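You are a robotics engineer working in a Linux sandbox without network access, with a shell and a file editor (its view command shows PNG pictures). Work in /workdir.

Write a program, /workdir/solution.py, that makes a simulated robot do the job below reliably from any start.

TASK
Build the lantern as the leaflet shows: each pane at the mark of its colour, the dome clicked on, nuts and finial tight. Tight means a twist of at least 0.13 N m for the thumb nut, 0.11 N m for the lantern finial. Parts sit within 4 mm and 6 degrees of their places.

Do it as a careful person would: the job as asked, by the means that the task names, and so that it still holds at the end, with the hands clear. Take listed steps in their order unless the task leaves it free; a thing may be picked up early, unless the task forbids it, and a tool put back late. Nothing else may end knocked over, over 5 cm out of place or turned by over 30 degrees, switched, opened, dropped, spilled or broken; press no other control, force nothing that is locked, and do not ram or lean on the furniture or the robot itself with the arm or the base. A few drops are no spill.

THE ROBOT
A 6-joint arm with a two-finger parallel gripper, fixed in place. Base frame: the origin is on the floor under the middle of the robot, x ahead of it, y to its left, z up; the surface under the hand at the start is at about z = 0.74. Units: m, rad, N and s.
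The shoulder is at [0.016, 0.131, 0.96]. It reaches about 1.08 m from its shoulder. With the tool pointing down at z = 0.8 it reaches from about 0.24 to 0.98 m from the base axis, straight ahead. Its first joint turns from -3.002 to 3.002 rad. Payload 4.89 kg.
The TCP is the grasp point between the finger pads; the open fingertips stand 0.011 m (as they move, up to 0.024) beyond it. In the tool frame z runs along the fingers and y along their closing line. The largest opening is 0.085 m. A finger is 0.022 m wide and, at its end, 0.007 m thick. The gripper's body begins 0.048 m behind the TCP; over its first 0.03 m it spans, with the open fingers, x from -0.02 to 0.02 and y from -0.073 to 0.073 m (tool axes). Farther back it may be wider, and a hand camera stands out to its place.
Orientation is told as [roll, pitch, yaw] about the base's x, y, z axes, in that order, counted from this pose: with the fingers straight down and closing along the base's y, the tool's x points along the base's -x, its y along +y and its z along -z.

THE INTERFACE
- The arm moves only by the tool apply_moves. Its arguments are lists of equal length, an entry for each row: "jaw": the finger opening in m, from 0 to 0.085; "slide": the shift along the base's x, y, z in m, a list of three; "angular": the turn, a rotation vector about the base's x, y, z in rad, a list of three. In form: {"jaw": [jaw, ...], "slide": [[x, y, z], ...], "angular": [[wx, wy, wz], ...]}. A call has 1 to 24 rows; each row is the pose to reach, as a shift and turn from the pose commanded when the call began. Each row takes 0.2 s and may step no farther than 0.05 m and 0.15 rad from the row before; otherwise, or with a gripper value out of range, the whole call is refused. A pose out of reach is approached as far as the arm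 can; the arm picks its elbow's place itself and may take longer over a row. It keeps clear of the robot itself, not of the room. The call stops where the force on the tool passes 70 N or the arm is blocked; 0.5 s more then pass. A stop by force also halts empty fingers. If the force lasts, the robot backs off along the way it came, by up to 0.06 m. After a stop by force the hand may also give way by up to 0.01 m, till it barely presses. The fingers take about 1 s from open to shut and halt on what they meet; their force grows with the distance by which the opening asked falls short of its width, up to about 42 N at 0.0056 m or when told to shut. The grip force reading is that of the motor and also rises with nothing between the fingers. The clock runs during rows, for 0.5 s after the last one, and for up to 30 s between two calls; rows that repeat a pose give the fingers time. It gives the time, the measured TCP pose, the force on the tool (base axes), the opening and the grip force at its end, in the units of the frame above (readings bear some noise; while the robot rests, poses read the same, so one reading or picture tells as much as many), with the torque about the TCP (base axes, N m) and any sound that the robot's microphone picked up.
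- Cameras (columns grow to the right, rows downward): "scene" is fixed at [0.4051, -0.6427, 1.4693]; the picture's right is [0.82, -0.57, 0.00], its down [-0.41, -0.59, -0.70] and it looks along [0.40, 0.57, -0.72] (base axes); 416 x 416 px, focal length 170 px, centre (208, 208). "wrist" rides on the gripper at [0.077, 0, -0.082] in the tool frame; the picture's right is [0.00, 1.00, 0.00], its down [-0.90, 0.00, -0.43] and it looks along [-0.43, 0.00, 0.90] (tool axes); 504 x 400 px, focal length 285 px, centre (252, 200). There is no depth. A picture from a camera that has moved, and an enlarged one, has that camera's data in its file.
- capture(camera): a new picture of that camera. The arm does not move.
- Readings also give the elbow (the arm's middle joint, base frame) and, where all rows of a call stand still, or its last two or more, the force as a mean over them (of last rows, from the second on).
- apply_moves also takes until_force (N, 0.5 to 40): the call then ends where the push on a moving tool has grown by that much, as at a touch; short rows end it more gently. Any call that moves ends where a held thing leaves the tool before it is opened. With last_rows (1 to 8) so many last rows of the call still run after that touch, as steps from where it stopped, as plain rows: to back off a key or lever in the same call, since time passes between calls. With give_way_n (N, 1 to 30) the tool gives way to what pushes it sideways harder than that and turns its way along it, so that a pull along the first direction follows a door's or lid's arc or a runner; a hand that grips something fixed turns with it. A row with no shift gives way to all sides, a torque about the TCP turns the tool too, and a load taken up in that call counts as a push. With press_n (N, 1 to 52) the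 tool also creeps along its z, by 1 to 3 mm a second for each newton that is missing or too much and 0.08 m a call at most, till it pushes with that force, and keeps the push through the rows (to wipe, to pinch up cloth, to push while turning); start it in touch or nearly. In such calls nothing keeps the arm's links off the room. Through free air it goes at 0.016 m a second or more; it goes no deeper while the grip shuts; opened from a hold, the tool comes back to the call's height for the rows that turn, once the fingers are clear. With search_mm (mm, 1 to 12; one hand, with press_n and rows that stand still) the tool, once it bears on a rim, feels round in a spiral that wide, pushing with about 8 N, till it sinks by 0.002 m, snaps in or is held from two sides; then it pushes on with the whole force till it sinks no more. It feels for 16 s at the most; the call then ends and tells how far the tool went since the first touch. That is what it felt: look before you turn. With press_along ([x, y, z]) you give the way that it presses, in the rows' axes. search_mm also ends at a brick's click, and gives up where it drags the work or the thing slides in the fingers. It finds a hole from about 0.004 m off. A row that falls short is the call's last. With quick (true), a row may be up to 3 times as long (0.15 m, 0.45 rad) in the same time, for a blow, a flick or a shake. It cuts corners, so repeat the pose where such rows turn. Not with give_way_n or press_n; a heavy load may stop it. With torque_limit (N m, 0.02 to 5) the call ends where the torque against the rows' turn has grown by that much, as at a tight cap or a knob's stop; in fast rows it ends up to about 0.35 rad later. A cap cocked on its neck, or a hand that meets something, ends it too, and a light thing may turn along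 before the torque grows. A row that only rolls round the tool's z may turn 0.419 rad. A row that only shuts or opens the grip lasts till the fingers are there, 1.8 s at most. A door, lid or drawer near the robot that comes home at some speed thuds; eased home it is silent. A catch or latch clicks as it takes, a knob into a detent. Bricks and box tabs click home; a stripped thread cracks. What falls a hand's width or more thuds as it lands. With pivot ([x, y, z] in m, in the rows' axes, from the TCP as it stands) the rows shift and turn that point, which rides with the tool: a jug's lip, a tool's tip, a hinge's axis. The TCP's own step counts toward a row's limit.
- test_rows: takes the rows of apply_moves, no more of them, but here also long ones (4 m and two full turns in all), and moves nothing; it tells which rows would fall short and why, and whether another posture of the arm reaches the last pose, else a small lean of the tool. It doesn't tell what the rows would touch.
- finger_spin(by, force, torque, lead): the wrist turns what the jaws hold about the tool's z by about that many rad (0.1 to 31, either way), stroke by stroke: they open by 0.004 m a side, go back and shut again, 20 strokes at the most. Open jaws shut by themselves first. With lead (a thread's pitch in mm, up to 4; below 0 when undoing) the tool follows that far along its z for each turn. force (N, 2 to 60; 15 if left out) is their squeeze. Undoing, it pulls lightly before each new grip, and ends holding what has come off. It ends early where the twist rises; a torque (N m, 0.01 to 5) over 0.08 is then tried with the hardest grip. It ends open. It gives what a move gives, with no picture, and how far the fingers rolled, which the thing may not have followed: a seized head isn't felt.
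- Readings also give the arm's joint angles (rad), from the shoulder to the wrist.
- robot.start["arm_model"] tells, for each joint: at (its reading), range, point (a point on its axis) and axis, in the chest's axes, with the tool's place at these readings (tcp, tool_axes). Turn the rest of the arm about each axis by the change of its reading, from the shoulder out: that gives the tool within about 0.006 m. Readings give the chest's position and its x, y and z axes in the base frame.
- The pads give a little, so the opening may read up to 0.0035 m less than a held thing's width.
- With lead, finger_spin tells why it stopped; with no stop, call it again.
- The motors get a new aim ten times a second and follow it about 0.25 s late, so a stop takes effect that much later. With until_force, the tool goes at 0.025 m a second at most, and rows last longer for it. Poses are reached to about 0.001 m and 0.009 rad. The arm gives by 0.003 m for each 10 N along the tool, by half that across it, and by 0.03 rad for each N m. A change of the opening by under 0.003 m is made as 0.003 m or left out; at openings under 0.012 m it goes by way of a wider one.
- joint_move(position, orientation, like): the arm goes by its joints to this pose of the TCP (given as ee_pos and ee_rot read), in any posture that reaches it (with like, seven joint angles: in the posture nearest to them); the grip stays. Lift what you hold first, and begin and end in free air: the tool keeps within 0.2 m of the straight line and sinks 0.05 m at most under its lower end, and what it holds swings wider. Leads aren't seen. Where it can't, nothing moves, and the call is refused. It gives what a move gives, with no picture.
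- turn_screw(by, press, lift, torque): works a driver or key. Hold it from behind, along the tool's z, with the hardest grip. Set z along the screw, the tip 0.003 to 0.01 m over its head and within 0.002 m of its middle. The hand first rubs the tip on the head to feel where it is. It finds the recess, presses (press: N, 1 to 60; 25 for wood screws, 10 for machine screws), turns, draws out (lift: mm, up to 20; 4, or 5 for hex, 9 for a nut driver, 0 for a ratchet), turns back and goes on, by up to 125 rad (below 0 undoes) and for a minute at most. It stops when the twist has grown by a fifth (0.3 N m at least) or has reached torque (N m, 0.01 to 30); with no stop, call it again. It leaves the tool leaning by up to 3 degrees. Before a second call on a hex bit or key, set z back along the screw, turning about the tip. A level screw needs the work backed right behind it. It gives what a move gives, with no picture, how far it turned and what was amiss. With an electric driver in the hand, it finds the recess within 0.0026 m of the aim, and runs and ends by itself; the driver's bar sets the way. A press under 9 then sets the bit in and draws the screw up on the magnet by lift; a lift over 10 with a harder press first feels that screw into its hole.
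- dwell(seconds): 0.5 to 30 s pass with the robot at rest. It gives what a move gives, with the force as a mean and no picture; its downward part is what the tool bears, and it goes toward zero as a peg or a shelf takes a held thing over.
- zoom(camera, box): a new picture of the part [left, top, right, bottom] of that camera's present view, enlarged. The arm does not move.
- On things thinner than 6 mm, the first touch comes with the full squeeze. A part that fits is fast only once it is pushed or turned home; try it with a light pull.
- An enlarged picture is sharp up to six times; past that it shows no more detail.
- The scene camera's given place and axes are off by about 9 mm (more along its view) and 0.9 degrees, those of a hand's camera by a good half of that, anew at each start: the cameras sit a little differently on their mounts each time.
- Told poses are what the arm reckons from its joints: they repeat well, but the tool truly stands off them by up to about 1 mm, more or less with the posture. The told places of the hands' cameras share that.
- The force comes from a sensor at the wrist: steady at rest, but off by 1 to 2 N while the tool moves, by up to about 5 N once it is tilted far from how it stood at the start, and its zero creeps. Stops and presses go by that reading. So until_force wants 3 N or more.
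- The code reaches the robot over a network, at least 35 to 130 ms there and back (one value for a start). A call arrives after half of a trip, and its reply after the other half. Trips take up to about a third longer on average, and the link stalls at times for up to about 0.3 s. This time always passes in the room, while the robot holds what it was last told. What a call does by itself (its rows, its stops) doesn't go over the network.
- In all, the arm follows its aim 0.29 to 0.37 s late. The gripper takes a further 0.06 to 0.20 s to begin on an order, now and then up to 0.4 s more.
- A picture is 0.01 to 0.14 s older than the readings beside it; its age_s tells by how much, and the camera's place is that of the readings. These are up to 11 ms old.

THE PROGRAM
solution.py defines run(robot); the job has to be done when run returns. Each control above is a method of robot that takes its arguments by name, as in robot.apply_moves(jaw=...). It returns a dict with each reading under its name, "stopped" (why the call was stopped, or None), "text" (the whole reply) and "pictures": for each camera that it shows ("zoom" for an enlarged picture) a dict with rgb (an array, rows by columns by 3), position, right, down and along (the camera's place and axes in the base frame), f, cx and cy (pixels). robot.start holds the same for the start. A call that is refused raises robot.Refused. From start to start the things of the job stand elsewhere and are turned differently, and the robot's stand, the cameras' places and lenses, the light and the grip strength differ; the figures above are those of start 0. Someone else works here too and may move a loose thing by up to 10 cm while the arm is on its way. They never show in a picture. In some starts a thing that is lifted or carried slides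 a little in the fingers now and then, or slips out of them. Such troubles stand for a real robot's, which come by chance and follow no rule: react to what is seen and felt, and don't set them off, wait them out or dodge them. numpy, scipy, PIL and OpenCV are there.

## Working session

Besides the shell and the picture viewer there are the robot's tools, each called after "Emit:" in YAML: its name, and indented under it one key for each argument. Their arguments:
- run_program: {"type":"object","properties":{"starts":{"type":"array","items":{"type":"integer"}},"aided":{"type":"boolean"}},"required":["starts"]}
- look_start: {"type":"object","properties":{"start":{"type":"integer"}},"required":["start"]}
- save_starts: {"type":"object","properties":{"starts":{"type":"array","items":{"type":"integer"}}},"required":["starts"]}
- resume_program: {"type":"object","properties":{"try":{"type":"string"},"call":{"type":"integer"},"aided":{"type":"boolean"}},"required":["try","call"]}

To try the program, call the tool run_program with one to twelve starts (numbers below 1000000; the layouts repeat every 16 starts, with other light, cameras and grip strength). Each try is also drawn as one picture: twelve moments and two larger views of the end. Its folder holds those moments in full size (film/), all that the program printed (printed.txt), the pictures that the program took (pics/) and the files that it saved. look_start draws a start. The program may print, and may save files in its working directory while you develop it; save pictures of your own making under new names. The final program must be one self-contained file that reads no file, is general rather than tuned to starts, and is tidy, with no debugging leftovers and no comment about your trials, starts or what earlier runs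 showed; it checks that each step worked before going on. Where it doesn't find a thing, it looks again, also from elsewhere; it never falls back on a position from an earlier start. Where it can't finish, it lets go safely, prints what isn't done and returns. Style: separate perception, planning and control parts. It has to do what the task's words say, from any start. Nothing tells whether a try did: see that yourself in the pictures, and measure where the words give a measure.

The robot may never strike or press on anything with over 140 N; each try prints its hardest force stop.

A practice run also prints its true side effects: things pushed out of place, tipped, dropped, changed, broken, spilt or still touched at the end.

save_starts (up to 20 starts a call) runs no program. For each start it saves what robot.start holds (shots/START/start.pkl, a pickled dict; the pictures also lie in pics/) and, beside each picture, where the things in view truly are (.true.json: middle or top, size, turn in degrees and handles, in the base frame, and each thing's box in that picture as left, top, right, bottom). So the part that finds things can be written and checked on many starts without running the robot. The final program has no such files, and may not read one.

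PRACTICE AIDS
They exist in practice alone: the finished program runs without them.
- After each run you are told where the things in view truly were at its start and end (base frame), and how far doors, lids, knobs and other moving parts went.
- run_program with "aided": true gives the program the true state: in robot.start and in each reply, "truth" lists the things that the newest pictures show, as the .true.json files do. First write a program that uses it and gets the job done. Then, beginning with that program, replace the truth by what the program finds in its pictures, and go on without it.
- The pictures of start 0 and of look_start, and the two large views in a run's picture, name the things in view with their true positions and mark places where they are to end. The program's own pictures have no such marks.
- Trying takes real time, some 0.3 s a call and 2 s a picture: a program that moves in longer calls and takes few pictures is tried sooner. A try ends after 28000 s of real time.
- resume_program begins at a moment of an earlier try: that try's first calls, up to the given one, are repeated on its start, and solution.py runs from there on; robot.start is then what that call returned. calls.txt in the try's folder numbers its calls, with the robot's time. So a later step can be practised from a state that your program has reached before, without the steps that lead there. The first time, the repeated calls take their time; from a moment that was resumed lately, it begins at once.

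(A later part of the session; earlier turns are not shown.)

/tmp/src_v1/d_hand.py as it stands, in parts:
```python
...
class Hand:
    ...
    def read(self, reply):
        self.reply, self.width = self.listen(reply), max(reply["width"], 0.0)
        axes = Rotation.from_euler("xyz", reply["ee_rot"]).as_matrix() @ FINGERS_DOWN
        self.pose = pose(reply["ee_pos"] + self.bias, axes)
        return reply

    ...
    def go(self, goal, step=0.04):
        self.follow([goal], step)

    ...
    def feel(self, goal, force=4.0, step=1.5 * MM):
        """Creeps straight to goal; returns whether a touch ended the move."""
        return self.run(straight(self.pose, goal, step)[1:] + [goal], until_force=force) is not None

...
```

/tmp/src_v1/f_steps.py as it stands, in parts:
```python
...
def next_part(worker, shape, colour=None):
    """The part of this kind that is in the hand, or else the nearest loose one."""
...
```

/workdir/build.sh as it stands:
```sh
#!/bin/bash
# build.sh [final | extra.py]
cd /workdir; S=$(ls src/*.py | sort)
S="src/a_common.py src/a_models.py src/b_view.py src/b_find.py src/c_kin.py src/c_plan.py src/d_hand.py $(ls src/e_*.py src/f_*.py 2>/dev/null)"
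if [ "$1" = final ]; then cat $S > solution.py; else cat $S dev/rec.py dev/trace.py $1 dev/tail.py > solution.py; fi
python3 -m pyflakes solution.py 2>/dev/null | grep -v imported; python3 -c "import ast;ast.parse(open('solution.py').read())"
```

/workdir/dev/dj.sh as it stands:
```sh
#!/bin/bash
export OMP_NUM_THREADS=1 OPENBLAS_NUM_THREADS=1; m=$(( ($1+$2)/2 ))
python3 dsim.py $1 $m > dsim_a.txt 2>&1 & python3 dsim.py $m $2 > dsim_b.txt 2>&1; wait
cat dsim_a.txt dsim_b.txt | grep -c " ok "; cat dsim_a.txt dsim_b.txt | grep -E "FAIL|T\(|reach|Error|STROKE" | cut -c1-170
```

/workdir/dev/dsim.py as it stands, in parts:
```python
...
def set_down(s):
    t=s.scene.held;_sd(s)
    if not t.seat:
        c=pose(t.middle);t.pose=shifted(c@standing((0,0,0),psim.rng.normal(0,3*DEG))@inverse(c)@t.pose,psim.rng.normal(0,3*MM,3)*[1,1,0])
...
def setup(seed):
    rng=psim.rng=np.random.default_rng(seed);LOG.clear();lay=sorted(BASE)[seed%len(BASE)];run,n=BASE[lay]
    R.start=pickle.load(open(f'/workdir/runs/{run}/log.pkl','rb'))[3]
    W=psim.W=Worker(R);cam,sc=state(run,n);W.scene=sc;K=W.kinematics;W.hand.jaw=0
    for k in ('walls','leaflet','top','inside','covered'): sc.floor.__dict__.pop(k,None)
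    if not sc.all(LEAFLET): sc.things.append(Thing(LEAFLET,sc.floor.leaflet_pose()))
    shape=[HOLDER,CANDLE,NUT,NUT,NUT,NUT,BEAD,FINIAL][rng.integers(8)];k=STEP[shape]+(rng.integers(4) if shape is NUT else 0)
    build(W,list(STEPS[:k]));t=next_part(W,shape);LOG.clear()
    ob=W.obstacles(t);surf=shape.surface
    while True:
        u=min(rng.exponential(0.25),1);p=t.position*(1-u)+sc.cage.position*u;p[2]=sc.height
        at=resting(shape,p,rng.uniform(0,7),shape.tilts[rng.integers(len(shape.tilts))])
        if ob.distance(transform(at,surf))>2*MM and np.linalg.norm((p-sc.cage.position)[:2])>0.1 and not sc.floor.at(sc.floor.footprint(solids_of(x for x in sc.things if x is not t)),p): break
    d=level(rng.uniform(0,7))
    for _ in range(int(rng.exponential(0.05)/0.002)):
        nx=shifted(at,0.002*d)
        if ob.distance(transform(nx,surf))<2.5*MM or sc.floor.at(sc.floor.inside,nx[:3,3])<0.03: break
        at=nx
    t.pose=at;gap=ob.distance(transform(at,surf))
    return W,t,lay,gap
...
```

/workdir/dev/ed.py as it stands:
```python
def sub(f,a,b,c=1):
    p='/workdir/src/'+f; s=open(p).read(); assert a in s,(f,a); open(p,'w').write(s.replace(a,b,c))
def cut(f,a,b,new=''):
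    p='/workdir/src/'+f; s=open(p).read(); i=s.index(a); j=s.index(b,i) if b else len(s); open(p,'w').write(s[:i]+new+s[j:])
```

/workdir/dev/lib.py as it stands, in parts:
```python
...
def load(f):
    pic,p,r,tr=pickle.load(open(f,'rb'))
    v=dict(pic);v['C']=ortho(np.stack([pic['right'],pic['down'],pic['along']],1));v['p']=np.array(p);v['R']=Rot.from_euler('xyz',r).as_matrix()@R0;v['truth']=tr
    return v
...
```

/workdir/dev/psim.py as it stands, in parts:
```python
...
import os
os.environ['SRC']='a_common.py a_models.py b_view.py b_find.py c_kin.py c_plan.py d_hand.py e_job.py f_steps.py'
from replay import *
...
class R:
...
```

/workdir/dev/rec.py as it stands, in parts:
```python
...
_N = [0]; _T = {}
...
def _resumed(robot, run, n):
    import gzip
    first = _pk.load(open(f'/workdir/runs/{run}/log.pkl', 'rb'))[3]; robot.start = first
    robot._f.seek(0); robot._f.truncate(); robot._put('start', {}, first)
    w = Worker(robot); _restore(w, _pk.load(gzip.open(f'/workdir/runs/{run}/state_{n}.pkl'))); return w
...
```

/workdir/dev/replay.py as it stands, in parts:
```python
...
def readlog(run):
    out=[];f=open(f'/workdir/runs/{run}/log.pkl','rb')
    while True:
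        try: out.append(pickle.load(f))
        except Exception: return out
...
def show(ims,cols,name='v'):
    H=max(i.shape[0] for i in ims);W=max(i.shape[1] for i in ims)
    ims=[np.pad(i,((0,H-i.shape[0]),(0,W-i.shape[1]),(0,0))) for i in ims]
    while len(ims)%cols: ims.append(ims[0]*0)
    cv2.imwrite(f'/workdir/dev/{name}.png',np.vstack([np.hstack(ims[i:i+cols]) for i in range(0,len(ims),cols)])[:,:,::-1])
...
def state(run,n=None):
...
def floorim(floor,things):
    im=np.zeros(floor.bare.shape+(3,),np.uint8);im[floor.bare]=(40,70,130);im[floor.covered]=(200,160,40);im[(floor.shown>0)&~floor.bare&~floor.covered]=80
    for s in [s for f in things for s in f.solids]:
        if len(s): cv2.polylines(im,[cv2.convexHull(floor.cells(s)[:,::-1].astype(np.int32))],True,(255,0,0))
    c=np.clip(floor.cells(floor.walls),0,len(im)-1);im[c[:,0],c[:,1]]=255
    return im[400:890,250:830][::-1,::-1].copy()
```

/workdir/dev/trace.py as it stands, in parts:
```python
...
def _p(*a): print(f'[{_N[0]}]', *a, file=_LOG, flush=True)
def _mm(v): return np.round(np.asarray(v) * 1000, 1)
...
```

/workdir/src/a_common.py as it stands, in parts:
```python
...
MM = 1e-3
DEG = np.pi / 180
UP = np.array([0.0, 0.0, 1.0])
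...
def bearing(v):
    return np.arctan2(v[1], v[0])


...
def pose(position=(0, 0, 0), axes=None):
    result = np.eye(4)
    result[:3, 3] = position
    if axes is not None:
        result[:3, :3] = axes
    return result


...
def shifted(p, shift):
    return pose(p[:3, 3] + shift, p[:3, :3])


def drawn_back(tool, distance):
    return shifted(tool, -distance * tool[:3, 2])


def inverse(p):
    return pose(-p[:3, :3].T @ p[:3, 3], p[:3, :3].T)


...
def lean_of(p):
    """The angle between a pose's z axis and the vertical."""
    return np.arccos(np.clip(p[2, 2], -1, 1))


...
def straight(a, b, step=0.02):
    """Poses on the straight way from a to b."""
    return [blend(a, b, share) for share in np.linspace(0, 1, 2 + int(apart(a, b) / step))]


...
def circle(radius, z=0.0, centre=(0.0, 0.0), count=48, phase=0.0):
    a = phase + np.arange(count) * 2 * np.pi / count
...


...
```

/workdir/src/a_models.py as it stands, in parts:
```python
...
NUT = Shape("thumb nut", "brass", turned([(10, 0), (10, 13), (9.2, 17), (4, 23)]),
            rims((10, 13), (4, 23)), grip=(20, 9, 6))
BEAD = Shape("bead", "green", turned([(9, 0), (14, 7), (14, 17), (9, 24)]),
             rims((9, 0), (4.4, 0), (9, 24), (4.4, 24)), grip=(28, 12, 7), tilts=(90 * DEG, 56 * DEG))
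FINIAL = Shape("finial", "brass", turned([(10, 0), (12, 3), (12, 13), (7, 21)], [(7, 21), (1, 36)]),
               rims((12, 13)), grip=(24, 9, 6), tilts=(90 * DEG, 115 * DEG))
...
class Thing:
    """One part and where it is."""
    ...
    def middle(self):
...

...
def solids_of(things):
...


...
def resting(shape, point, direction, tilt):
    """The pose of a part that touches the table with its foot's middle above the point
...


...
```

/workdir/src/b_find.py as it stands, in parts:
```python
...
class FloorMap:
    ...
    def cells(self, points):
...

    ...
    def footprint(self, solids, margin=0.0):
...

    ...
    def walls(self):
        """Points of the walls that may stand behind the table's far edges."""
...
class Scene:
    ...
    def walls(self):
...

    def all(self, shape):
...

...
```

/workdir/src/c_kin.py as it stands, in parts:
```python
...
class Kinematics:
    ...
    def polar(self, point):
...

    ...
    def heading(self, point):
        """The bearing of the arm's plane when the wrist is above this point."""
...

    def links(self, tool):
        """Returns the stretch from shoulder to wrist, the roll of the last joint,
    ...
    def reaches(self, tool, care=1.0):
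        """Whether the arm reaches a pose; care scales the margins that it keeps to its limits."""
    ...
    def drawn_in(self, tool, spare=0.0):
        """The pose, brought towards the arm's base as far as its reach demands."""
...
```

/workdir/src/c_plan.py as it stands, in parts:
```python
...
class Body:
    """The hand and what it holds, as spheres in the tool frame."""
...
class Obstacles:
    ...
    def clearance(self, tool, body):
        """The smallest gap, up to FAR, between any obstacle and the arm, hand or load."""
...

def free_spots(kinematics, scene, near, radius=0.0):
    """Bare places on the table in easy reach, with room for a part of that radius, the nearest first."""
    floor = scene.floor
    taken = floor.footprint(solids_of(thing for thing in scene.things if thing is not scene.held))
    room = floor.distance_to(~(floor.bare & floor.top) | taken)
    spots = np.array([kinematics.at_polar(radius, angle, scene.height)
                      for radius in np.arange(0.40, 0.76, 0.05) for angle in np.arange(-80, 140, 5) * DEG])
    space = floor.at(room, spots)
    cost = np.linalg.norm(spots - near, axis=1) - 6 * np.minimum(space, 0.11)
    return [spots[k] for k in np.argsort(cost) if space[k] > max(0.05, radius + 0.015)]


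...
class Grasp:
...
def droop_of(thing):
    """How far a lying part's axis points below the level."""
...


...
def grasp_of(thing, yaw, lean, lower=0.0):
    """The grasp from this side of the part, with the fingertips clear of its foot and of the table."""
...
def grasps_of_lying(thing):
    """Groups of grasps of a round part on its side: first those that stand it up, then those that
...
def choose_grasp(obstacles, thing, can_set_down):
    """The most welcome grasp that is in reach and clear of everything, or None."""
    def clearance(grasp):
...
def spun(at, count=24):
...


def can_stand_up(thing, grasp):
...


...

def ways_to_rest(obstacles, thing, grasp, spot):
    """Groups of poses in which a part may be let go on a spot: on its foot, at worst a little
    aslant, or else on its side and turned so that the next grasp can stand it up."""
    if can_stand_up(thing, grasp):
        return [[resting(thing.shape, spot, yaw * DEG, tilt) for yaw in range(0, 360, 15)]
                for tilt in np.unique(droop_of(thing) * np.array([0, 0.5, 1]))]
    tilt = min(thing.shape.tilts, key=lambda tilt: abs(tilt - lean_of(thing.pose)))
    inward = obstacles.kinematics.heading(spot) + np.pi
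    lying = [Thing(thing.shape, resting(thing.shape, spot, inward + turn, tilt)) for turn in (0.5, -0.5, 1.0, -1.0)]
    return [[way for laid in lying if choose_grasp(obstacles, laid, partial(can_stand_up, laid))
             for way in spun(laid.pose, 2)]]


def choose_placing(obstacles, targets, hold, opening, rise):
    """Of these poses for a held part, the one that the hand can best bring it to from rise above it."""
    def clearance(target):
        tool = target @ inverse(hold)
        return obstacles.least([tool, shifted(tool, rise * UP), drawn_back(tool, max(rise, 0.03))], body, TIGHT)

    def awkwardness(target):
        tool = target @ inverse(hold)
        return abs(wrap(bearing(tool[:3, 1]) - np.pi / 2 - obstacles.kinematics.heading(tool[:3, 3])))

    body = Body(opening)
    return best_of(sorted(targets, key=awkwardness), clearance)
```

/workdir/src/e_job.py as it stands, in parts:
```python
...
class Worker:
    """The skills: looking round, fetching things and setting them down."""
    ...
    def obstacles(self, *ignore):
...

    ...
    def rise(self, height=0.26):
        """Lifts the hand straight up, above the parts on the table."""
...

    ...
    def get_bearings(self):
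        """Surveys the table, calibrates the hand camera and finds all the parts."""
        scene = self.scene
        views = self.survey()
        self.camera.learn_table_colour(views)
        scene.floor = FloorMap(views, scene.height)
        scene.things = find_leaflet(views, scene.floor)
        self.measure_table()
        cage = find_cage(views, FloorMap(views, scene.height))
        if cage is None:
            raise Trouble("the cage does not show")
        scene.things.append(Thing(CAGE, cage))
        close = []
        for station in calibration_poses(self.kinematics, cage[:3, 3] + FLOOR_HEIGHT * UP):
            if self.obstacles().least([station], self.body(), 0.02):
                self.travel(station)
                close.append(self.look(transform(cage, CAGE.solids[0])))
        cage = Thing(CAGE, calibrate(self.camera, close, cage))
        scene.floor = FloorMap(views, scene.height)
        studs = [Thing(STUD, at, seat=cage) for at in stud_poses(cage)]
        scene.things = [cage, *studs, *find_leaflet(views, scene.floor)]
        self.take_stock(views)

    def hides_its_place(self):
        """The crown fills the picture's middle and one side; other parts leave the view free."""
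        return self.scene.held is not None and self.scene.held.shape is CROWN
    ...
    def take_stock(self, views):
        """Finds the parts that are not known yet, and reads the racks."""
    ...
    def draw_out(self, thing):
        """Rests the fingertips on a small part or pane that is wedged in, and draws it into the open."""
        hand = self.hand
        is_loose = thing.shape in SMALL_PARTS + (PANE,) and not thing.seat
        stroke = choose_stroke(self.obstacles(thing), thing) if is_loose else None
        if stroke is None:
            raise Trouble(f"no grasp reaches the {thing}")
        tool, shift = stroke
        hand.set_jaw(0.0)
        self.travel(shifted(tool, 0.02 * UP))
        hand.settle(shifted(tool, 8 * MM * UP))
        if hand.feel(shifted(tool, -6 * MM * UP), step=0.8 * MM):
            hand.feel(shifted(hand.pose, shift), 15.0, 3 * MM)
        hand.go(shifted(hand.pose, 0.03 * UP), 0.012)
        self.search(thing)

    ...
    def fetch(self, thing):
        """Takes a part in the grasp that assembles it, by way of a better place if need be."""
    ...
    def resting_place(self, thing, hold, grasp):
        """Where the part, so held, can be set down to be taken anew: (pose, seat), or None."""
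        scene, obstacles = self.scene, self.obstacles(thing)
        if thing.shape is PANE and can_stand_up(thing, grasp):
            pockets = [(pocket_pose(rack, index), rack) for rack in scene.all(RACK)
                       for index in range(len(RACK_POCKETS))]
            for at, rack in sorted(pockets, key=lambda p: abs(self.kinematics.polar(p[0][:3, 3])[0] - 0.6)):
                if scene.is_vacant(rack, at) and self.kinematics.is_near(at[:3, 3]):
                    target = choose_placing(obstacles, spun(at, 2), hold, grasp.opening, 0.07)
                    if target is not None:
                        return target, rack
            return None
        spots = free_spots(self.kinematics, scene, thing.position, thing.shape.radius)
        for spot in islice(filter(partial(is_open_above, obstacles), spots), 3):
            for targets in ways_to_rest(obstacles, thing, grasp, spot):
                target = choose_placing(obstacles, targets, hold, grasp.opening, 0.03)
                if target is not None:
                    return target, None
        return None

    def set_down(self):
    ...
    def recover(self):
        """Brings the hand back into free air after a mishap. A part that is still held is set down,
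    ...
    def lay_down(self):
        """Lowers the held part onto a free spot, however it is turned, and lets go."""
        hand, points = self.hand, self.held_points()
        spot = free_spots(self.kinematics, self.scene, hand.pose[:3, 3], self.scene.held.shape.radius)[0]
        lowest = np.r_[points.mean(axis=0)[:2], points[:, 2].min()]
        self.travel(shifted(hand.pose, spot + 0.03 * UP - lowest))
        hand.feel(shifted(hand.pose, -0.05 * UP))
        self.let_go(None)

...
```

```bash
cd /workdir/dev && cat > t_126.py <<'EOF'
from psim import *
import psim
run='060_start126';R.start=pickle.load(open(f'/workdir/runs/{run}/log.pkl','rb'))[3]
W=psim.W=Worker(R);cam,sc=state(run,428);W.scene=sc;K=W.kinematics
t=[x for x in sc.all(NUT) if not x.upright][0];ob=W.obstacles(t)
print(t.pose, K.polar(t.position), K.heading(t.position), bearing(t.pose[:3,2]))
for g in sum(grasps_of_lying(t)[:2],[]):
    tool=t.pose@g.tool;way=straight(drawn_back(tool,g.approach),tool)
    print(round(g.lean/DEG),K.reaches(tool),round(K.links(tool)[1],2),[round(ob.clearance(p,Body(g.opening))*1e3,1) for p in way], K.reaches(K.drawn_in(shifted(way[0],0.2*UP),5*MM)), W.resting_place(t,inverse(g.tool),g) is not None)
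sp=free_spots(K,sc,t.position,0.01);print(len(sp))
im=floorim(sc.floor,[]);
fl=sc.floor;im=np.zeros(fl.bare.shape+(3,),np.uint8);im[fl.bare]=(40,70,130)
for s in solids_of(sc.things): cv2.polylines(im,[cv2.convexHull(fl.cells(s)[:,::-1].astype(np.int32))],True,(255,0,0))
for k,s in enumerate(sp): cv2.circle(im,tuple(fl.cells(s)[::-1].tolist()),2,(0,255,0) if k<3 else (255,255,255),-1)
cv2.circle(im,tuple(fl.cells(K.shoulder)[::-1].tolist()),5,(255,255,0),-1)
show([cv2.resize(im[430:850,380:830][::-1,::-1].copy(),None,fx=1.5,fy=1.5)],1)
EOF
python3 t_126.py
```

```text
[[-0.     -0.4745 -0.8803  0.5964]
 [ 0.     -0.8803  0.4745  0.45  ]
 [-1.      0.      0.      0.7504]
 [ 0.      0.      0.      1.    ]] (np.float64(0.7), np.float64(0.6981317007977317)) 0.5056419165924597 2.6472345701822526
45 True 1.98 [np.float64(-25.8), np.float64(-22.7), np.float64(-24.5), np.float64(-35.5)] True True
45 True -1.16 [np.float64(-25.8), np.float64(-22.7), np.float64(-24.5), np.float64(-35.5)] True True
60 True 2.0 [np.float64(9.1), np.float64(8.3), np.float64(10.9), np.float64(8.8)] True False
30 True 2.03 [np.float64(-56.1), np.float64(-59.9), np.float64(-60.3), np.float64(-55.6)] True True
60 True -1.14 [np.float64(-10.3), np.float64(-10.5), np.float64(-13.5), np.float64(-13.6)] True True
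30 True -1.12 [np.float64(-56.1), np.float64(-59.9), np.float64(-60.3), np.float64(-55.6)] True True
77
```

View /workdir/dev/v.png

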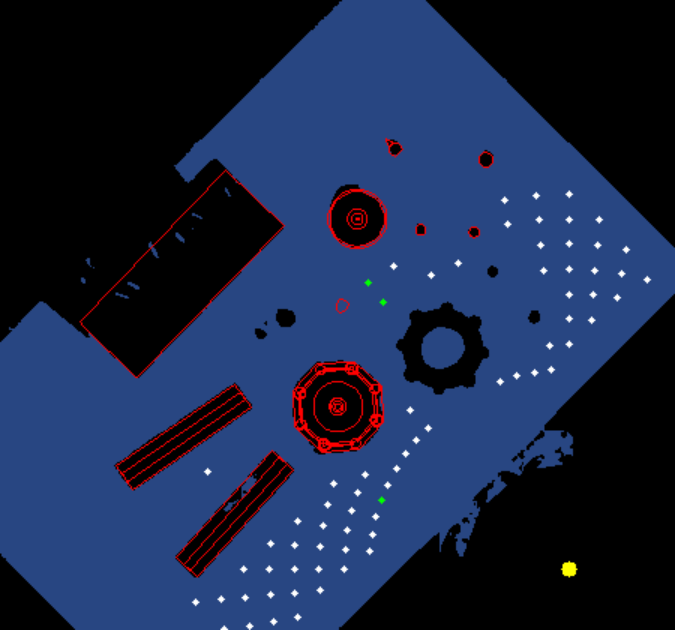

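```bash
cd /workdir/dev && python3 - <<'EOF'
from ed import *
s=open('../src/c_plan.py').read()
a=s.index('def ways_to_rest('); b=s.index('def choose_placing(')
new='''def choose_rest(obstacles, thing, grasp, hold, spot):
    """The pose in which a part, so held, can be let go on a spot: on its foot, at worst a little
    aslant, or else on its side and turned so that the next grasp can stand it up there. Or None."""
    def stands_up(laid, next_grasp):
        return (can_stand_up(laid, next_grasp)
                and choose_rest(obstacles, laid, next_grasp, inverse(next_grasp.tool), spot) is not None)

    def first_placing(groups):
        placings = (choose_placing(obstacles, targets, hold, grasp.opening, 0.03) for targets in groups)
        return next((target for target in placings if target is not None), None)

    if can_stand_up(thing, grasp):
        return first_placing([resting(thing.shape, spot, yaw * DEG, tilt) for yaw in range(0, 360, 15)]
                             for tilt in np.unique(droop_of(thing) * np.array([0, 0.5, 1])))
    if np.linalg.norm((spot - thing.position)[:2]) < 0.04:      # it could not be stood up there
        return None
    tilt = min(thing.shape.tilts, key=lambda tilt: abs(tilt - lean_of(thing.pose)))
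    inward = obstacles.kinematics.heading(spot) + np.pi
    lying = [Thing(thing.shape, resting(thing.shape, spot, inward + turn, tilt)) for turn in (0.5, -0.5, 1.0, -1.0)]
    return first_placing(spun(laid.pose, 2) for laid in lying
                         if choose_grasp(obstacles, laid, partial(stands_up, laid)))


'''
open('../src/c_plan.py','w').write(s[:a]+new+s[b:])
sub('c_plan.py','''def free_spots(kinematics, scene, near, radius=0.0):
    """Bare places on the table in easy reach, with room for a part of that radius, the nearest first."""
    floor = scene.floor
    taken = floor.footprint(solids_of(thing for thing in scene.things if thing is not scene.held))
''','''def free_spots(kinematics, scene, near, part=None):
    """Bare places on the table in easy reach, with room for that part, the nearest first."""
    floor = scene.floor
    taken = floor.footprint(solids_of(thing for thing in scene.things if thing is not part))
''')
sub('c_plan.py','''    return [spots[k] for k in np.argsort(cost) if space[k] > max(0.05, radius + 0.015)]''','''    needed = max(0.05, part.shape.radius + 0.015) if part else 0.05
    return [spots[k] for k in np.argsort(cost) if space[k] > needed]''')
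sub('e_job.py','''        spots = free_spots(self.kinematics, scene, thing.position, thing.shape.radius)
        for spot in islice(filter(partial(is_open_above, obstacles), spots), 3):
            for targets in ways_to_rest(obstacles, thing, grasp, spot):
                target = choose_placing(obstacles, targets, hold, grasp.opening, 0.03)
                if target is not None:
                    return target, None
        return None
''','''        spots = free_spots(self.kinematics, scene, thing.position, thing)
        for spot in islice(filter(partial(is_open_above, obstacles), spots), 12):
            target = choose_rest(obstacles, thing, grasp, hold, spot)
            if target is not None:
                return target, None
        return None
''')
sub('e_job.py','hand.pose[:3, 3], self.scene.held.shape.radius)[0]','hand.pose[:3, 3], self.scene.held)[0]')
sub('e_job.py','''        self.take_stock(views)

''','''        self.take_stock(views)
        scene.floor.bare |= scene.floor.footprint(solids_of(scene.things), 9 * MM)

''')
EOF
grep -n "free_spots\|\.bare" ../src/*.py; sed -i 's/    if not sc.all(LEAFLET): sc.things.append(Thing(LEAFLET,sc.floor.leaflet_pose()))/&\n    sc.floor.walls;sc.floor.inside;sc.floor.bare|=sc.floor.footprint(solids_of(sc.things),9*MM)/' dsim.py psim.py; time ./dj.sh 0 160
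```

```text
../src/b_find.py:40:        self.bare = seen_bare > 0.22 * self.shown
../src/b_find.py:58:        mask = np.zeros(self.bare.shape, np.uint8)
../src/b_find.py:70:        return largest_patch(ndimage.binary_opening(self.bare & ~robot_foot, iterations=4))
../src/b_find.py:83:        return (self.shown > 0) & ~self.bare & (table.inside > 0.01) & ~self.footprint(solids, 6 * MM)
../src/c_plan.py:127:def free_spots(kinematics, scene, near, part=None):
../src/c_plan.py:131:    room = floor.distance_to(~(floor.bare & floor.top) | taken)
../src/e_job.py:58:        spot = free_spots(self.kinematics, scene, hand.pose[:3, 3])[0]
../src/e_job.py:89:        scene.floor.bare |= scene.floor.footprint(solids_of(scene.things), 9 * MM)
../src/e_job.py:358:        spots = free_spots(self.kinematics, scene, thing.position, thing)
../src/e_job.py:554:        spot = free_spots(self.kinematics, self.scene, hand.pose[:3, 3], self.scene.held)[0]
156
27 L 15 candle holder r1.00 gap34 FAIL Trouble('no grasp reaches the candle holder') 2s STROKE NOSTROKE T(no grasp reaches the candle holder) NOSTROKE T(no grasp reaches 
49 L 9 candle holder r0.88 gap11 ok 1s STROKE candle90 candle60
69 L 15 candle holder r0.90 gap3 FAIL Trouble('no grasp reaches the candle holder') 2s NOSTROKE T(no grasp reaches the candle holder) NOSTROKE T(no grasp reaches the cand
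98 L 0 thumb nut r0.69 gap2 ok 1s STROKE nut45
112 L 0 candle r0.88 gap15 FAIL Trouble('no grasp reaches the candle') 3s NOSTROKE T(no grasp reaches the candle) NOSTROKE T(no grasp reaches the candle) NOSTROKE T(no gr
114 L 3 candle r0.77 gap3 ok 1s STROKE candle120 candle45
148 L 10 candle holder r1.08 gap40 FAIL Trouble('no grasp reaches the candle holder') 2s NOSTROKE T(no grasp reaches the candle holder) NOSTROKE T(no grasp reaches the ca
real	5m26.253s
user	10m24.511s
sys	0m0.624s
```

```bash
cd /workdir/dev && cat > t_df.py <<'EOF'
from dsim import *
ims=[]
for seed in eval(sys.argv[1]):
    W,t,lay,gap=setup(seed);sc=W.scene;K=W.kinematics
    im=np.zeros((500,500,3),np.uint8);P=lambda p:(250-(np.asarray(p)[...,1::-1]-t.middle[1::-1])*700).astype(np.int32)
    for x in sc.things:
        for s in x.solids: cv2.polylines(im,[cv2.convexHull(P(s))],True,(255,255,0) if x is t else (255,0,0))
    for w in sc.walls[::7]: cv2.circle(im,tuple(P(w).tolist()),1,(255,255,255))
    cv2.line(im,(250,250),tuple(P(K.shoulder).tolist()),(0,120,0));cv2.putText(im,str(seed),(5,15),0,.5,(255,255,255));ims.append(im)
show(ims,4)
EOF
python3 t_df.py "[27,69,112,148]"
```

```text
(no output)
```

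View /workdir/dev/v.png

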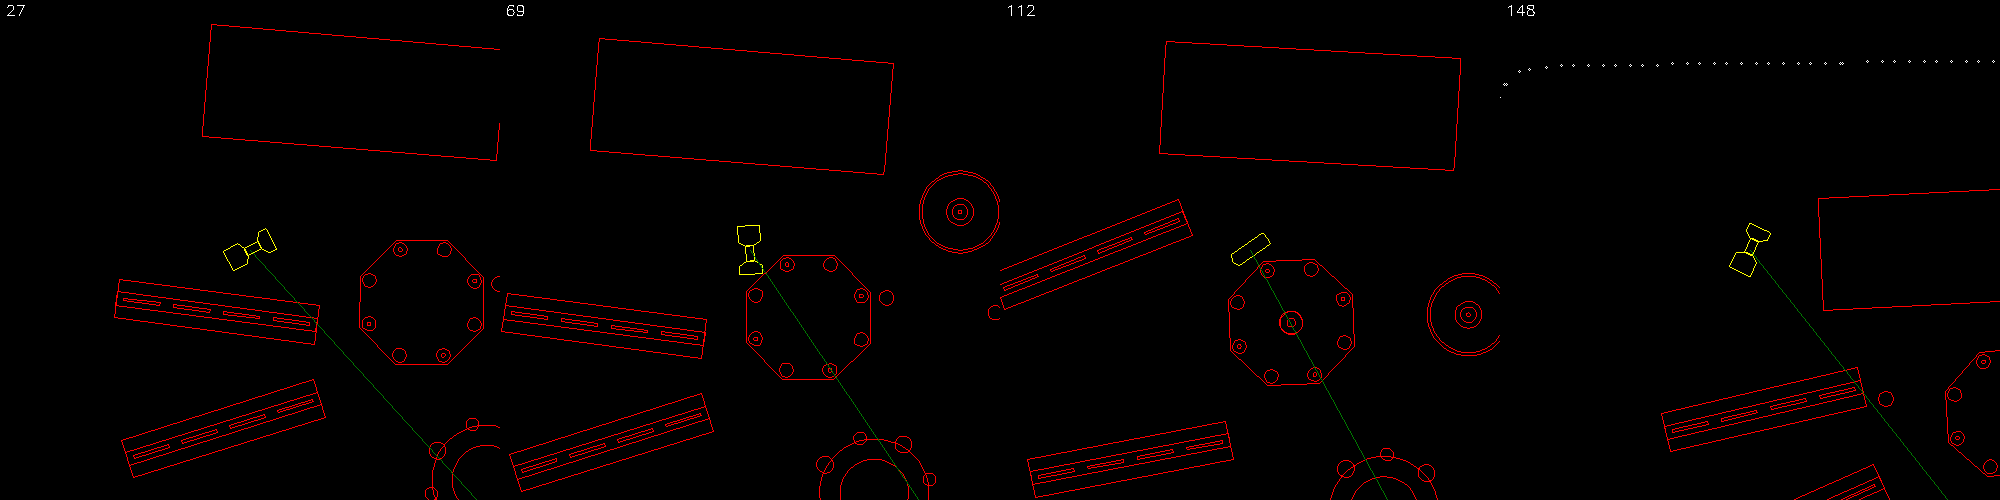

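```bash
cd /workdir && cat > dev/x13.py <<'EOF'
def run(robot):
    now = robot.start
    w = _resumed(robot, '060_start126', 309); w.hand.jaw = 0.0; w.hand.read(now); _N[0] = 320
    sc = w.scene; sc.floor.walls; sc.floor.inside; sc.floor.bare |= sc.floor.footprint(solids_of(sc.things), 9 * MM)
    t = next_part(w, NUT); w.grasp = grasp_of(t, 0, 0); sc.held, sc.hold = t, inverse(w.grasp.tool)
    w.recover()
    w.draw_out(t); _p('after stroke', t.middle)
    w.fetch(t); w.set_down(); w.rise()
EOF
./build.sh dev/x13.py
```

```text
(no output)
```

Emit:
resume_program:
  try: "060_start126"
  call: 320

```text
start 126: the program ran to its end; ended at 777 s after 87 calls; force stops 0; side effects: none; picture: runs/061_start126/film.png
truly, at the start (base frame, m): lantern cage middle [0.385, 0.463, 0.807], turned -42.0 degrees; lantern pane middle [0.09, 0.742, 0.798], turned 48.0 degrees; lantern pane middle [0.143, 0.694, 0.798], turned 48.0 degrees; lantern pane middle [0.197, 0.645, 0.798], turned 48.0 degrees; lantern pane middle [0.25, 0.597, 0.798], turned 48.0 degrees; lantern pane middle [0.263, 0.86, 0.798], turned 35.0 degrees; lantern pane middle [0.304, 0.801, 0.798], turned 35.0 degrees; lantern pane middle [0.345, 0.742, 0.798], turned 35.0 degrees; lantern pane middle [0.386, 0.682, 0.798], turned 35.0 degrees; candle holder middle [0.562, 0.567, 0.774], turned 29.0 degrees; short candle middle [0.532, 0.617, 0.769], turned -153.0 degrees; lantern crown middle [0.501, 0.253, 0.75], turned 17.0 degrees; lantern bead middle [0.879, 0.168, 0.752], turned -2.0 degrees; thumb nut middle [0.563, 0.071, 0.751], turned -48.0 degrees; thumb nut middle [0.739, 0.298, 0.751], turned -61.0 degrees; thumb nut middle [0.656, 0.154, 0.751], turned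 -76.0 degrees
truly, at the end (base frame, m): lantern cage middle [0.385, 0.463, 0.807], turned -42.0 degrees; lantern pane middle [0.311, 0.46, 0.81], turned 3.0 degrees; lantern pane middle [0.33, 0.513, 0.81], turned -42.0 degrees; lantern pane middle [0.336, 0.408, 0.81], turned -132.0 degrees; lantern pane middle [0.44, 0.413, 0.81], turned -42.0 degrees; lantern pane middle [0.459, 0.466, 0.81], turned 3.0 degrees; candle holder middle [0.385, 0.462, 0.794], turned 31.0 degrees; short candle middle [0.385, 0.463, 0.839], turned -148.0 degrees; lantern crown middle [0.385, 0.463, 0.872], turned 48.0 degrees; thumb nut middle [0.596, 0.45, 0.751], turned -35.0 degrees; thumb nut middle [0.739, 0.298, 0.751], turned -61.0 degrees; thumb nut middle [0.735, 0.19, 0.751], turned -74.0 degrees; lantern dome middle [0.76, 0.425, 0.804], turned 122.0 degrees; lantern finial middle [0.906, 0.355, 0.752], turned 42.0 degrees; leaflet middle [0.661, 0.788, 0.873], turned -44.0 degrees
```

```bash
cd /workdir && cat runs/061_*/trace.txt | cut -c1-200
```

```text
[321]   SEARCH thumb nut
[328]   STRAYS ['thumb nut']
[332]   found thumb nut [0.487 0.394 0.75 ] upright False
[332]   STROKE thumb nut (array([ -0., -30.,   0.]), 15)
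[338]   SEARCH thumb nut
[349]   found thumb nut [0.486 0.394 0.75 ] upright False
[349] after stroke [0.4767 0.3875 0.7504]
[349]   grasp thumb nut [0.596 0.45  0.75 ] lean 45 w 20
[349]   grasp thumb nut [0.596 0.45  0.75 ] lean 45 w 20
[349]   grasp thumb nut [0.486 0.394 0.75 ] lean 135 w 20
[352]   refit thumb nut [1.1 0.6 0. ] r[ 0.  0. -0.] 1.00 281
[359]   hold thumb nut [0.6 1.1 0.1] r[ 0.   0.3 -0. ] 0.87 220 w18.9
[360]   grasp thumb nut [0.596 0.45  0.75 ] lean 45 w 20
[360]   grasp thumb nut [0.596 0.45  0.75 ] lean 45 w 20
[362]   hold thumb nut [-1.7 -0.1  2.6] r[0.  0.2 0. ] 0.93 230 w18.9
[366]   lower -1.7 [ 2.8 -0.5  3.2]
[368]   grasp thumb nut [0.596 0.45  0.75 ] lean 45 w 20
[372]   refit thumb nut [ 0.3 -1.6  0. ] r[0.  0.  0.2] 0.89 286
[378]   hold thumb nut [0.7 0.1 0. ] r[ 0.   0.1 -0. ] 0.90 254 w19.2
[382]   hold thumb nut [-0.1 -0.   0.3] r[-0.  0.  0.] 0.86 244 w19.2
[385]   lower 0.1 [1.5 0.4 1.9]
[387]   grasp thumb nut [0.596 0.45  0.74 ] lean 0 w 20
[390]   refit thumb nut [1.5 1.2 0. ] r[0. 0. 0.] 0.98 366
[397]   hold thumb nut [ 0.2  0.  -0. ] r[0. 0. 0.] 0.86 335 w19.6
[400]   hold thumb nut [-0.   0.1 -0.1] r[-0. -0. -0.] 0.86 320 w19.6
[404]   lower -0.1 [1.9 0.5 1.6]
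[407] END
```

```bash
cd /workdir/dev && python3 - <<'EOF'
from replay import *
log=readlog('061_start126')
for n,name,kw,r in log[1:]:
    if 332<n<340 and 'ee_pos' in r: print(n,len(kw['jaw']),kw.get('until_force'),r['ee_pos'],r['ee_rot'],r['ft_force'],r['width'],(r['stopped'] or '')[:40])
EOF
ls ../runs/061_start126/film
```

```text
333 24 None [0.4729, 0.3912, 0.8801] [-0.002, -0.262, 2.093] [1.0, 0.3, 1.1] 0.0 
334 4 None [0.4731, 0.3922, 0.8052] [0.002, -0.261, 2.092] [1.0, 0.4, 1.3] 0.0 
335 4 None [0.4732, 0.3913, 0.7937] [0.002, -0.261, 2.092] [1.3, 0.3, 1.1] 0.0 
336 19 4.0 [0.4728, 0.3911, 0.7855] [0.002, -0.261, 2.092] [1.0, 0.4, 1.7] 0.0 stopped in row 14: the force on the tool
337 12 15.0 [0.4734, 0.3615, 0.7856] [0.002, -0.261, 2.092] [1.0, 0.5, 0.9] 0.0 
338 6 None [0.4732, 0.3616, 0.8155] [0.002, -0.261, 2.092] [1.1, 1.0, 0.5] 0.0 
339 10 None [0.4728, 0.3614, 1.0007] [0.002, -0.261, 2.092] [1.3, 0.2, 0.4] 0.0 
00_0s.png
01_24s.png
02_65s.png
03_97s.png
04_145s.png
05_184s.png
06_263s.png
07_326s.png
08_453s.png
09_559s.png
10_729s.png
11_777s.png
```

```bash
cd /workdir/dev && python3 - <<'EOF'
from ed import *
sub('e_job.py','''            hand.feel(shifted(hand.pose, shift), 15.0, 3 * MM)
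''','''            hand.go(shifted(hand.pose, -5 * hand.GIVE * UP))
            hand.feel(shifted(hand.pose, shift), 15.0, 3 * MM)
''')
EOF
cd .. && cat > dev/x13.py <<'EOF'
def run(robot):
    now = robot.start
    w = _resumed(robot, '060_start126', 309); w.hand.jaw = 0.0; w.hand.read(now); _N[0] = 320
    sc = w.scene; sc.floor.walls; sc.floor.inside; sc.floor.bare |= sc.floor.footprint(solids_of(sc.things), 9 * MM)
    t = next_part(w, NUT); w.grasp = grasp_of(t, 0, 0); sc.held, sc.hold = t, inverse(w.grasp.tool)
    w.recover()
    for t in (t, t, sc.all(FINIAL)[0], sc.all(FINIAL)[0], sc.all(BEAD)[0]):
        b = t.middle
        try: w.draw_out(t); _p('after stroke', _mm(t.middle - b), t.upright)
        except Trouble: pass
EOF
./build.sh dev/x13.py
```

```text
(no output)
```

Emit:
resume_program:
  try: "060_start126"
  call: 320

```text
start 126: the program ran to its end; ended at 797 s after 88 calls; force stops 0; side effects: none; picture: runs/062_start126/film.png
truly, at the start (base frame, m): lantern cage middle [0.385, 0.463, 0.807], turned -42.0 degrees; lantern pane middle [0.09, 0.742, 0.798], turned 48.0 degrees; lantern pane middle [0.143, 0.694, 0.798], turned 48.0 degrees; lantern pane middle [0.197, 0.645, 0.798], turned 48.0 degrees; lantern pane middle [0.25, 0.597, 0.798], turned 48.0 degrees; lantern pane middle [0.263, 0.86, 0.798], turned 35.0 degrees; lantern pane middle [0.304, 0.801, 0.798], turned 35.0 degrees; lantern pane middle [0.345, 0.742, 0.798], turned 35.0 degrees; lantern pane middle [0.386, 0.682, 0.798], turned 35.0 degrees; candle holder middle [0.562, 0.567, 0.774], turned 29.0 degrees; short candle middle [0.532, 0.617, 0.769], turned -153.0 degrees; lantern crown middle [0.501, 0.253, 0.75], turned 17.0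 degrees; lantern bead middle [0.879, 0.168, 0.752], turned -2.0 degrees; thumb nut middle [0.563, 0.071, 0.751], turned -48.0 degrees; thumb nut middle [0.739, 0.298, 0.751], turned -61.0 degrees; thumb nut middle [0.656, 0.154, 0.751], turned -76.0 degrees
truly, at the end (base frame, m): lantern cage middle [0.385, 0.463, 0.807], turned -42.0 degrees; lantern pane middle [0.311, 0.46, 0.81], turned 3.0 degrees; lantern pane middle [0.33, 0.513, 0.81], turned -42.0 degrees; lantern pane middle [0.336, 0.408, 0.81], turned -132.0 degrees; lantern pane middle [0.44, 0.413, 0.81], turned -42.0 degrees; lantern pane middle [0.459, 0.466, 0.81], turned 3.0 degrees; candle holder middle [0.385, 0.462, 0.794], turned 31.0 degrees; short candle middle [0.385, 0.463, 0.839], turned -148.0 degrees; lantern crown middle [0.385, 0.463, 0.872], turned 48.0 degrees; lantern bead middle [0.849, 0.16, 0.752], turned -2.0 degrees; thumb nut middle [0.656, 0.154, 0.751], turned -76.0 degrees; thumb nut middle [0.735, 0.19, 0.751], turned -74.0 degrees; lantern dome middle [0.76, 0.425, 0.804], turned 122.0 degrees; lantern finial middle [0.848, 0.327, 0.748], turned -25.0 degrees
```

```bash
cd /workdir && cat runs/062_*/trace.txt | cut -c1-200; cd dev; python3 - <<'EOF'
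from replay import *
log=readlog('062_start126')
for n,name,kw,r in log[1:]:
    if 'ee_pos' in r and r['ee_pos'][2]<0.81: print(n,len(kw['jaw']),kw.get('until_force'),r['ee_pos'],r['ft_force'],(r['stopped'] or '')[:20])
EOF
```

```text
[323]   hold thumb nut [-0.   0.2  0.2] r[-0. -0.  0.] 0.95 383 w20.1
[326]   lower -0.2 [1.2 0.2 1.8]
[329]   STROKE thumb nut (array([-30.,   0.,   0.]), 0)
[336]   SEARCH thumb nut
[343]   STRAYS ['thumb nut']
[343]   found thumb nut [0.529 0.044 0.74 ] upright True
[343] after stroke [-29.7   0.4   0. ] True
[343]   STROKE thumb nut (array([-30.,   0.,   0.]), 0)
[350]   SEARCH thumb nut
[357]   STRAYS ['thumb nut']
[357]   found thumb nut [0.499 0.043 0.74 ] upright True
[357] after stroke [-30.1  -0.5   0. ] True
[357]   STROKE finial (array([-26., -15.,   0.]), 0)
[365]   SEARCH finial
[372]   STRAYS ['finial']
[376]   found finial [0.885 0.336 0.74 ] upright True
[376] after stroke [-21.4 -18.    6. ] True
[376]   STROKE finial (array([-29. ,  -7.8,   0. ]), 0)
[383]   SEARCH finial
[390]   STRAYS ['finial']
[394]   found finial [0.864 0.33  0.757] upright False
[394] after stroke [-36.2  -9.5  -9.2] False
[394]   STROKE bead (array([-29. ,  -7.8,   0. ]), 0)
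[401]   SEARCH bead
[408]   STRAYS ['bead']
[408]   found bead [0.849 0.159 0.74 ] upright True
[408] after stroke [-29.4  -7.8   0. ] True
[408] END
322 23 None [0.5578, 0.044, 0.7878] [1.3, 0.2, 1.3] 
324 4 None [0.5584, 0.0439, 0.7793] [1.3, 0.2, 0.8] 
325 4 6.0 [0.5584, 0.0444, 0.7722] [1.0, 0.1, 1.2] 
326 16 4.0 [0.5585, 0.044, 0.7675] [1.2, 0.2, 1.8] stopped in row 8: th
327 2 None [0.5585, 0.044, 0.7675] [1.3, 0.3, 1.8] 
328 5 None [0.5584, 0.0441, 0.801] [1.4, 0.0, 0.6] 
331 8 None [0.5681, 0.0449, 0.8074] [1.3, 0.0, 1.5] 
332 4 None [0.5679, 0.0451, 0.7952] [1.3, 0.3, 1.9] 
333 19 4.0 [0.5678, 0.0451, 0.7871] [1.3, 0.3, 1.7] stopped in row 14: t
334 4 None [0.5679, 0.0451, 0.7871] [0.1, 0.6, 6.5] 
335 12 15.0 [0.5386, 0.0451, 0.7871] [3.4, 0.4, 5.3] 
344 18 None [0.5383, 0.0461, 0.8074] [1.7, 0.1, 1.2] 
345 4 None [0.5376, 0.0456, 0.7954] [1.4, -0.2, 1.0] 
346 2 None [0.5387, 0.0455, 0.7953] [1.2, -0.2, 0.9] 
347 19 4.0 [0.5383, 0.0456, 0.787] [1.5, 0.2, 1.3] stopped in row 15: t
348 4 None [0.5383, 0.0456, 0.7869] [0.5, 0.4, 6.3] 
349 12 15.0 [0.509, 0.0456, 0.7872] [3.7, 1.2, 6.5] 
359 10 None [0.8979, 0.3583, 0.8081] [1.6, 0.0, 1.6] 
360 4 None [0.899, 0.3581, 0.7964] [1.6, 0.5, 1.3] 
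361 2 None [0.8983, 0.3585, 0.797] [1.4, -0.2, 1.4] 
362 20 4.0 [0.8984, 0.3584, 0.7882] [1.2, -0.3, 2.2] stopped in row 16: t
363 4 None [0.8985, 0.3582, 0.7881] [1.0, -0.6, 5.2] 
364 12 15.0 [0.8726, 0.3432, 0.7874] [1.4, -0.9, 3.4] 
378 4 None [0.8938, 0.3372, 0.8089] [1.4, 0.3, 1.4] 
379 2 None [0.8935, 0.338, 0.8082] [1.7, 0.0, 1.4] 
380 19 4.0 [0.8938, 0.3379, 0.8] [1.6, 0.0, 2.1] stopped in row 16: t
381 4 None [0.8938, 0.3379, 0.7998] [1.1, -0.3, 4.7] 
382 11 15.0 [0.8649, 0.3301, 0.7981] [2.1, 0.5, 1.4] 
395 11 None [0.8884, 0.1693, 0.8082] [1.6, 0.7, 1.3] 
396 4 None [0.8891, 0.1702, 0.7968] [1.5, -0.5, 1.4] 
397 2 None [0.8893, 0.1701, 0.7958] [1.9, -0.3, 1.5] 
398 18 4.0 [0.8891, 0.1703, 0.7881] [1.4, 0.1, 2.0] stopped in row 14: t
399 4 None [0.8892, 0.1704, 0.7881] [0.9, 0.0, 5.7] 
400 11 15.0 [0.8605, 0.1622, 0.788] [3.5, 1.3, 6.0] 
```

```bash
cd /workdir && ./build.sh final && python3 dev/lint.py; ./build.sh
```

```text
(no output)
```

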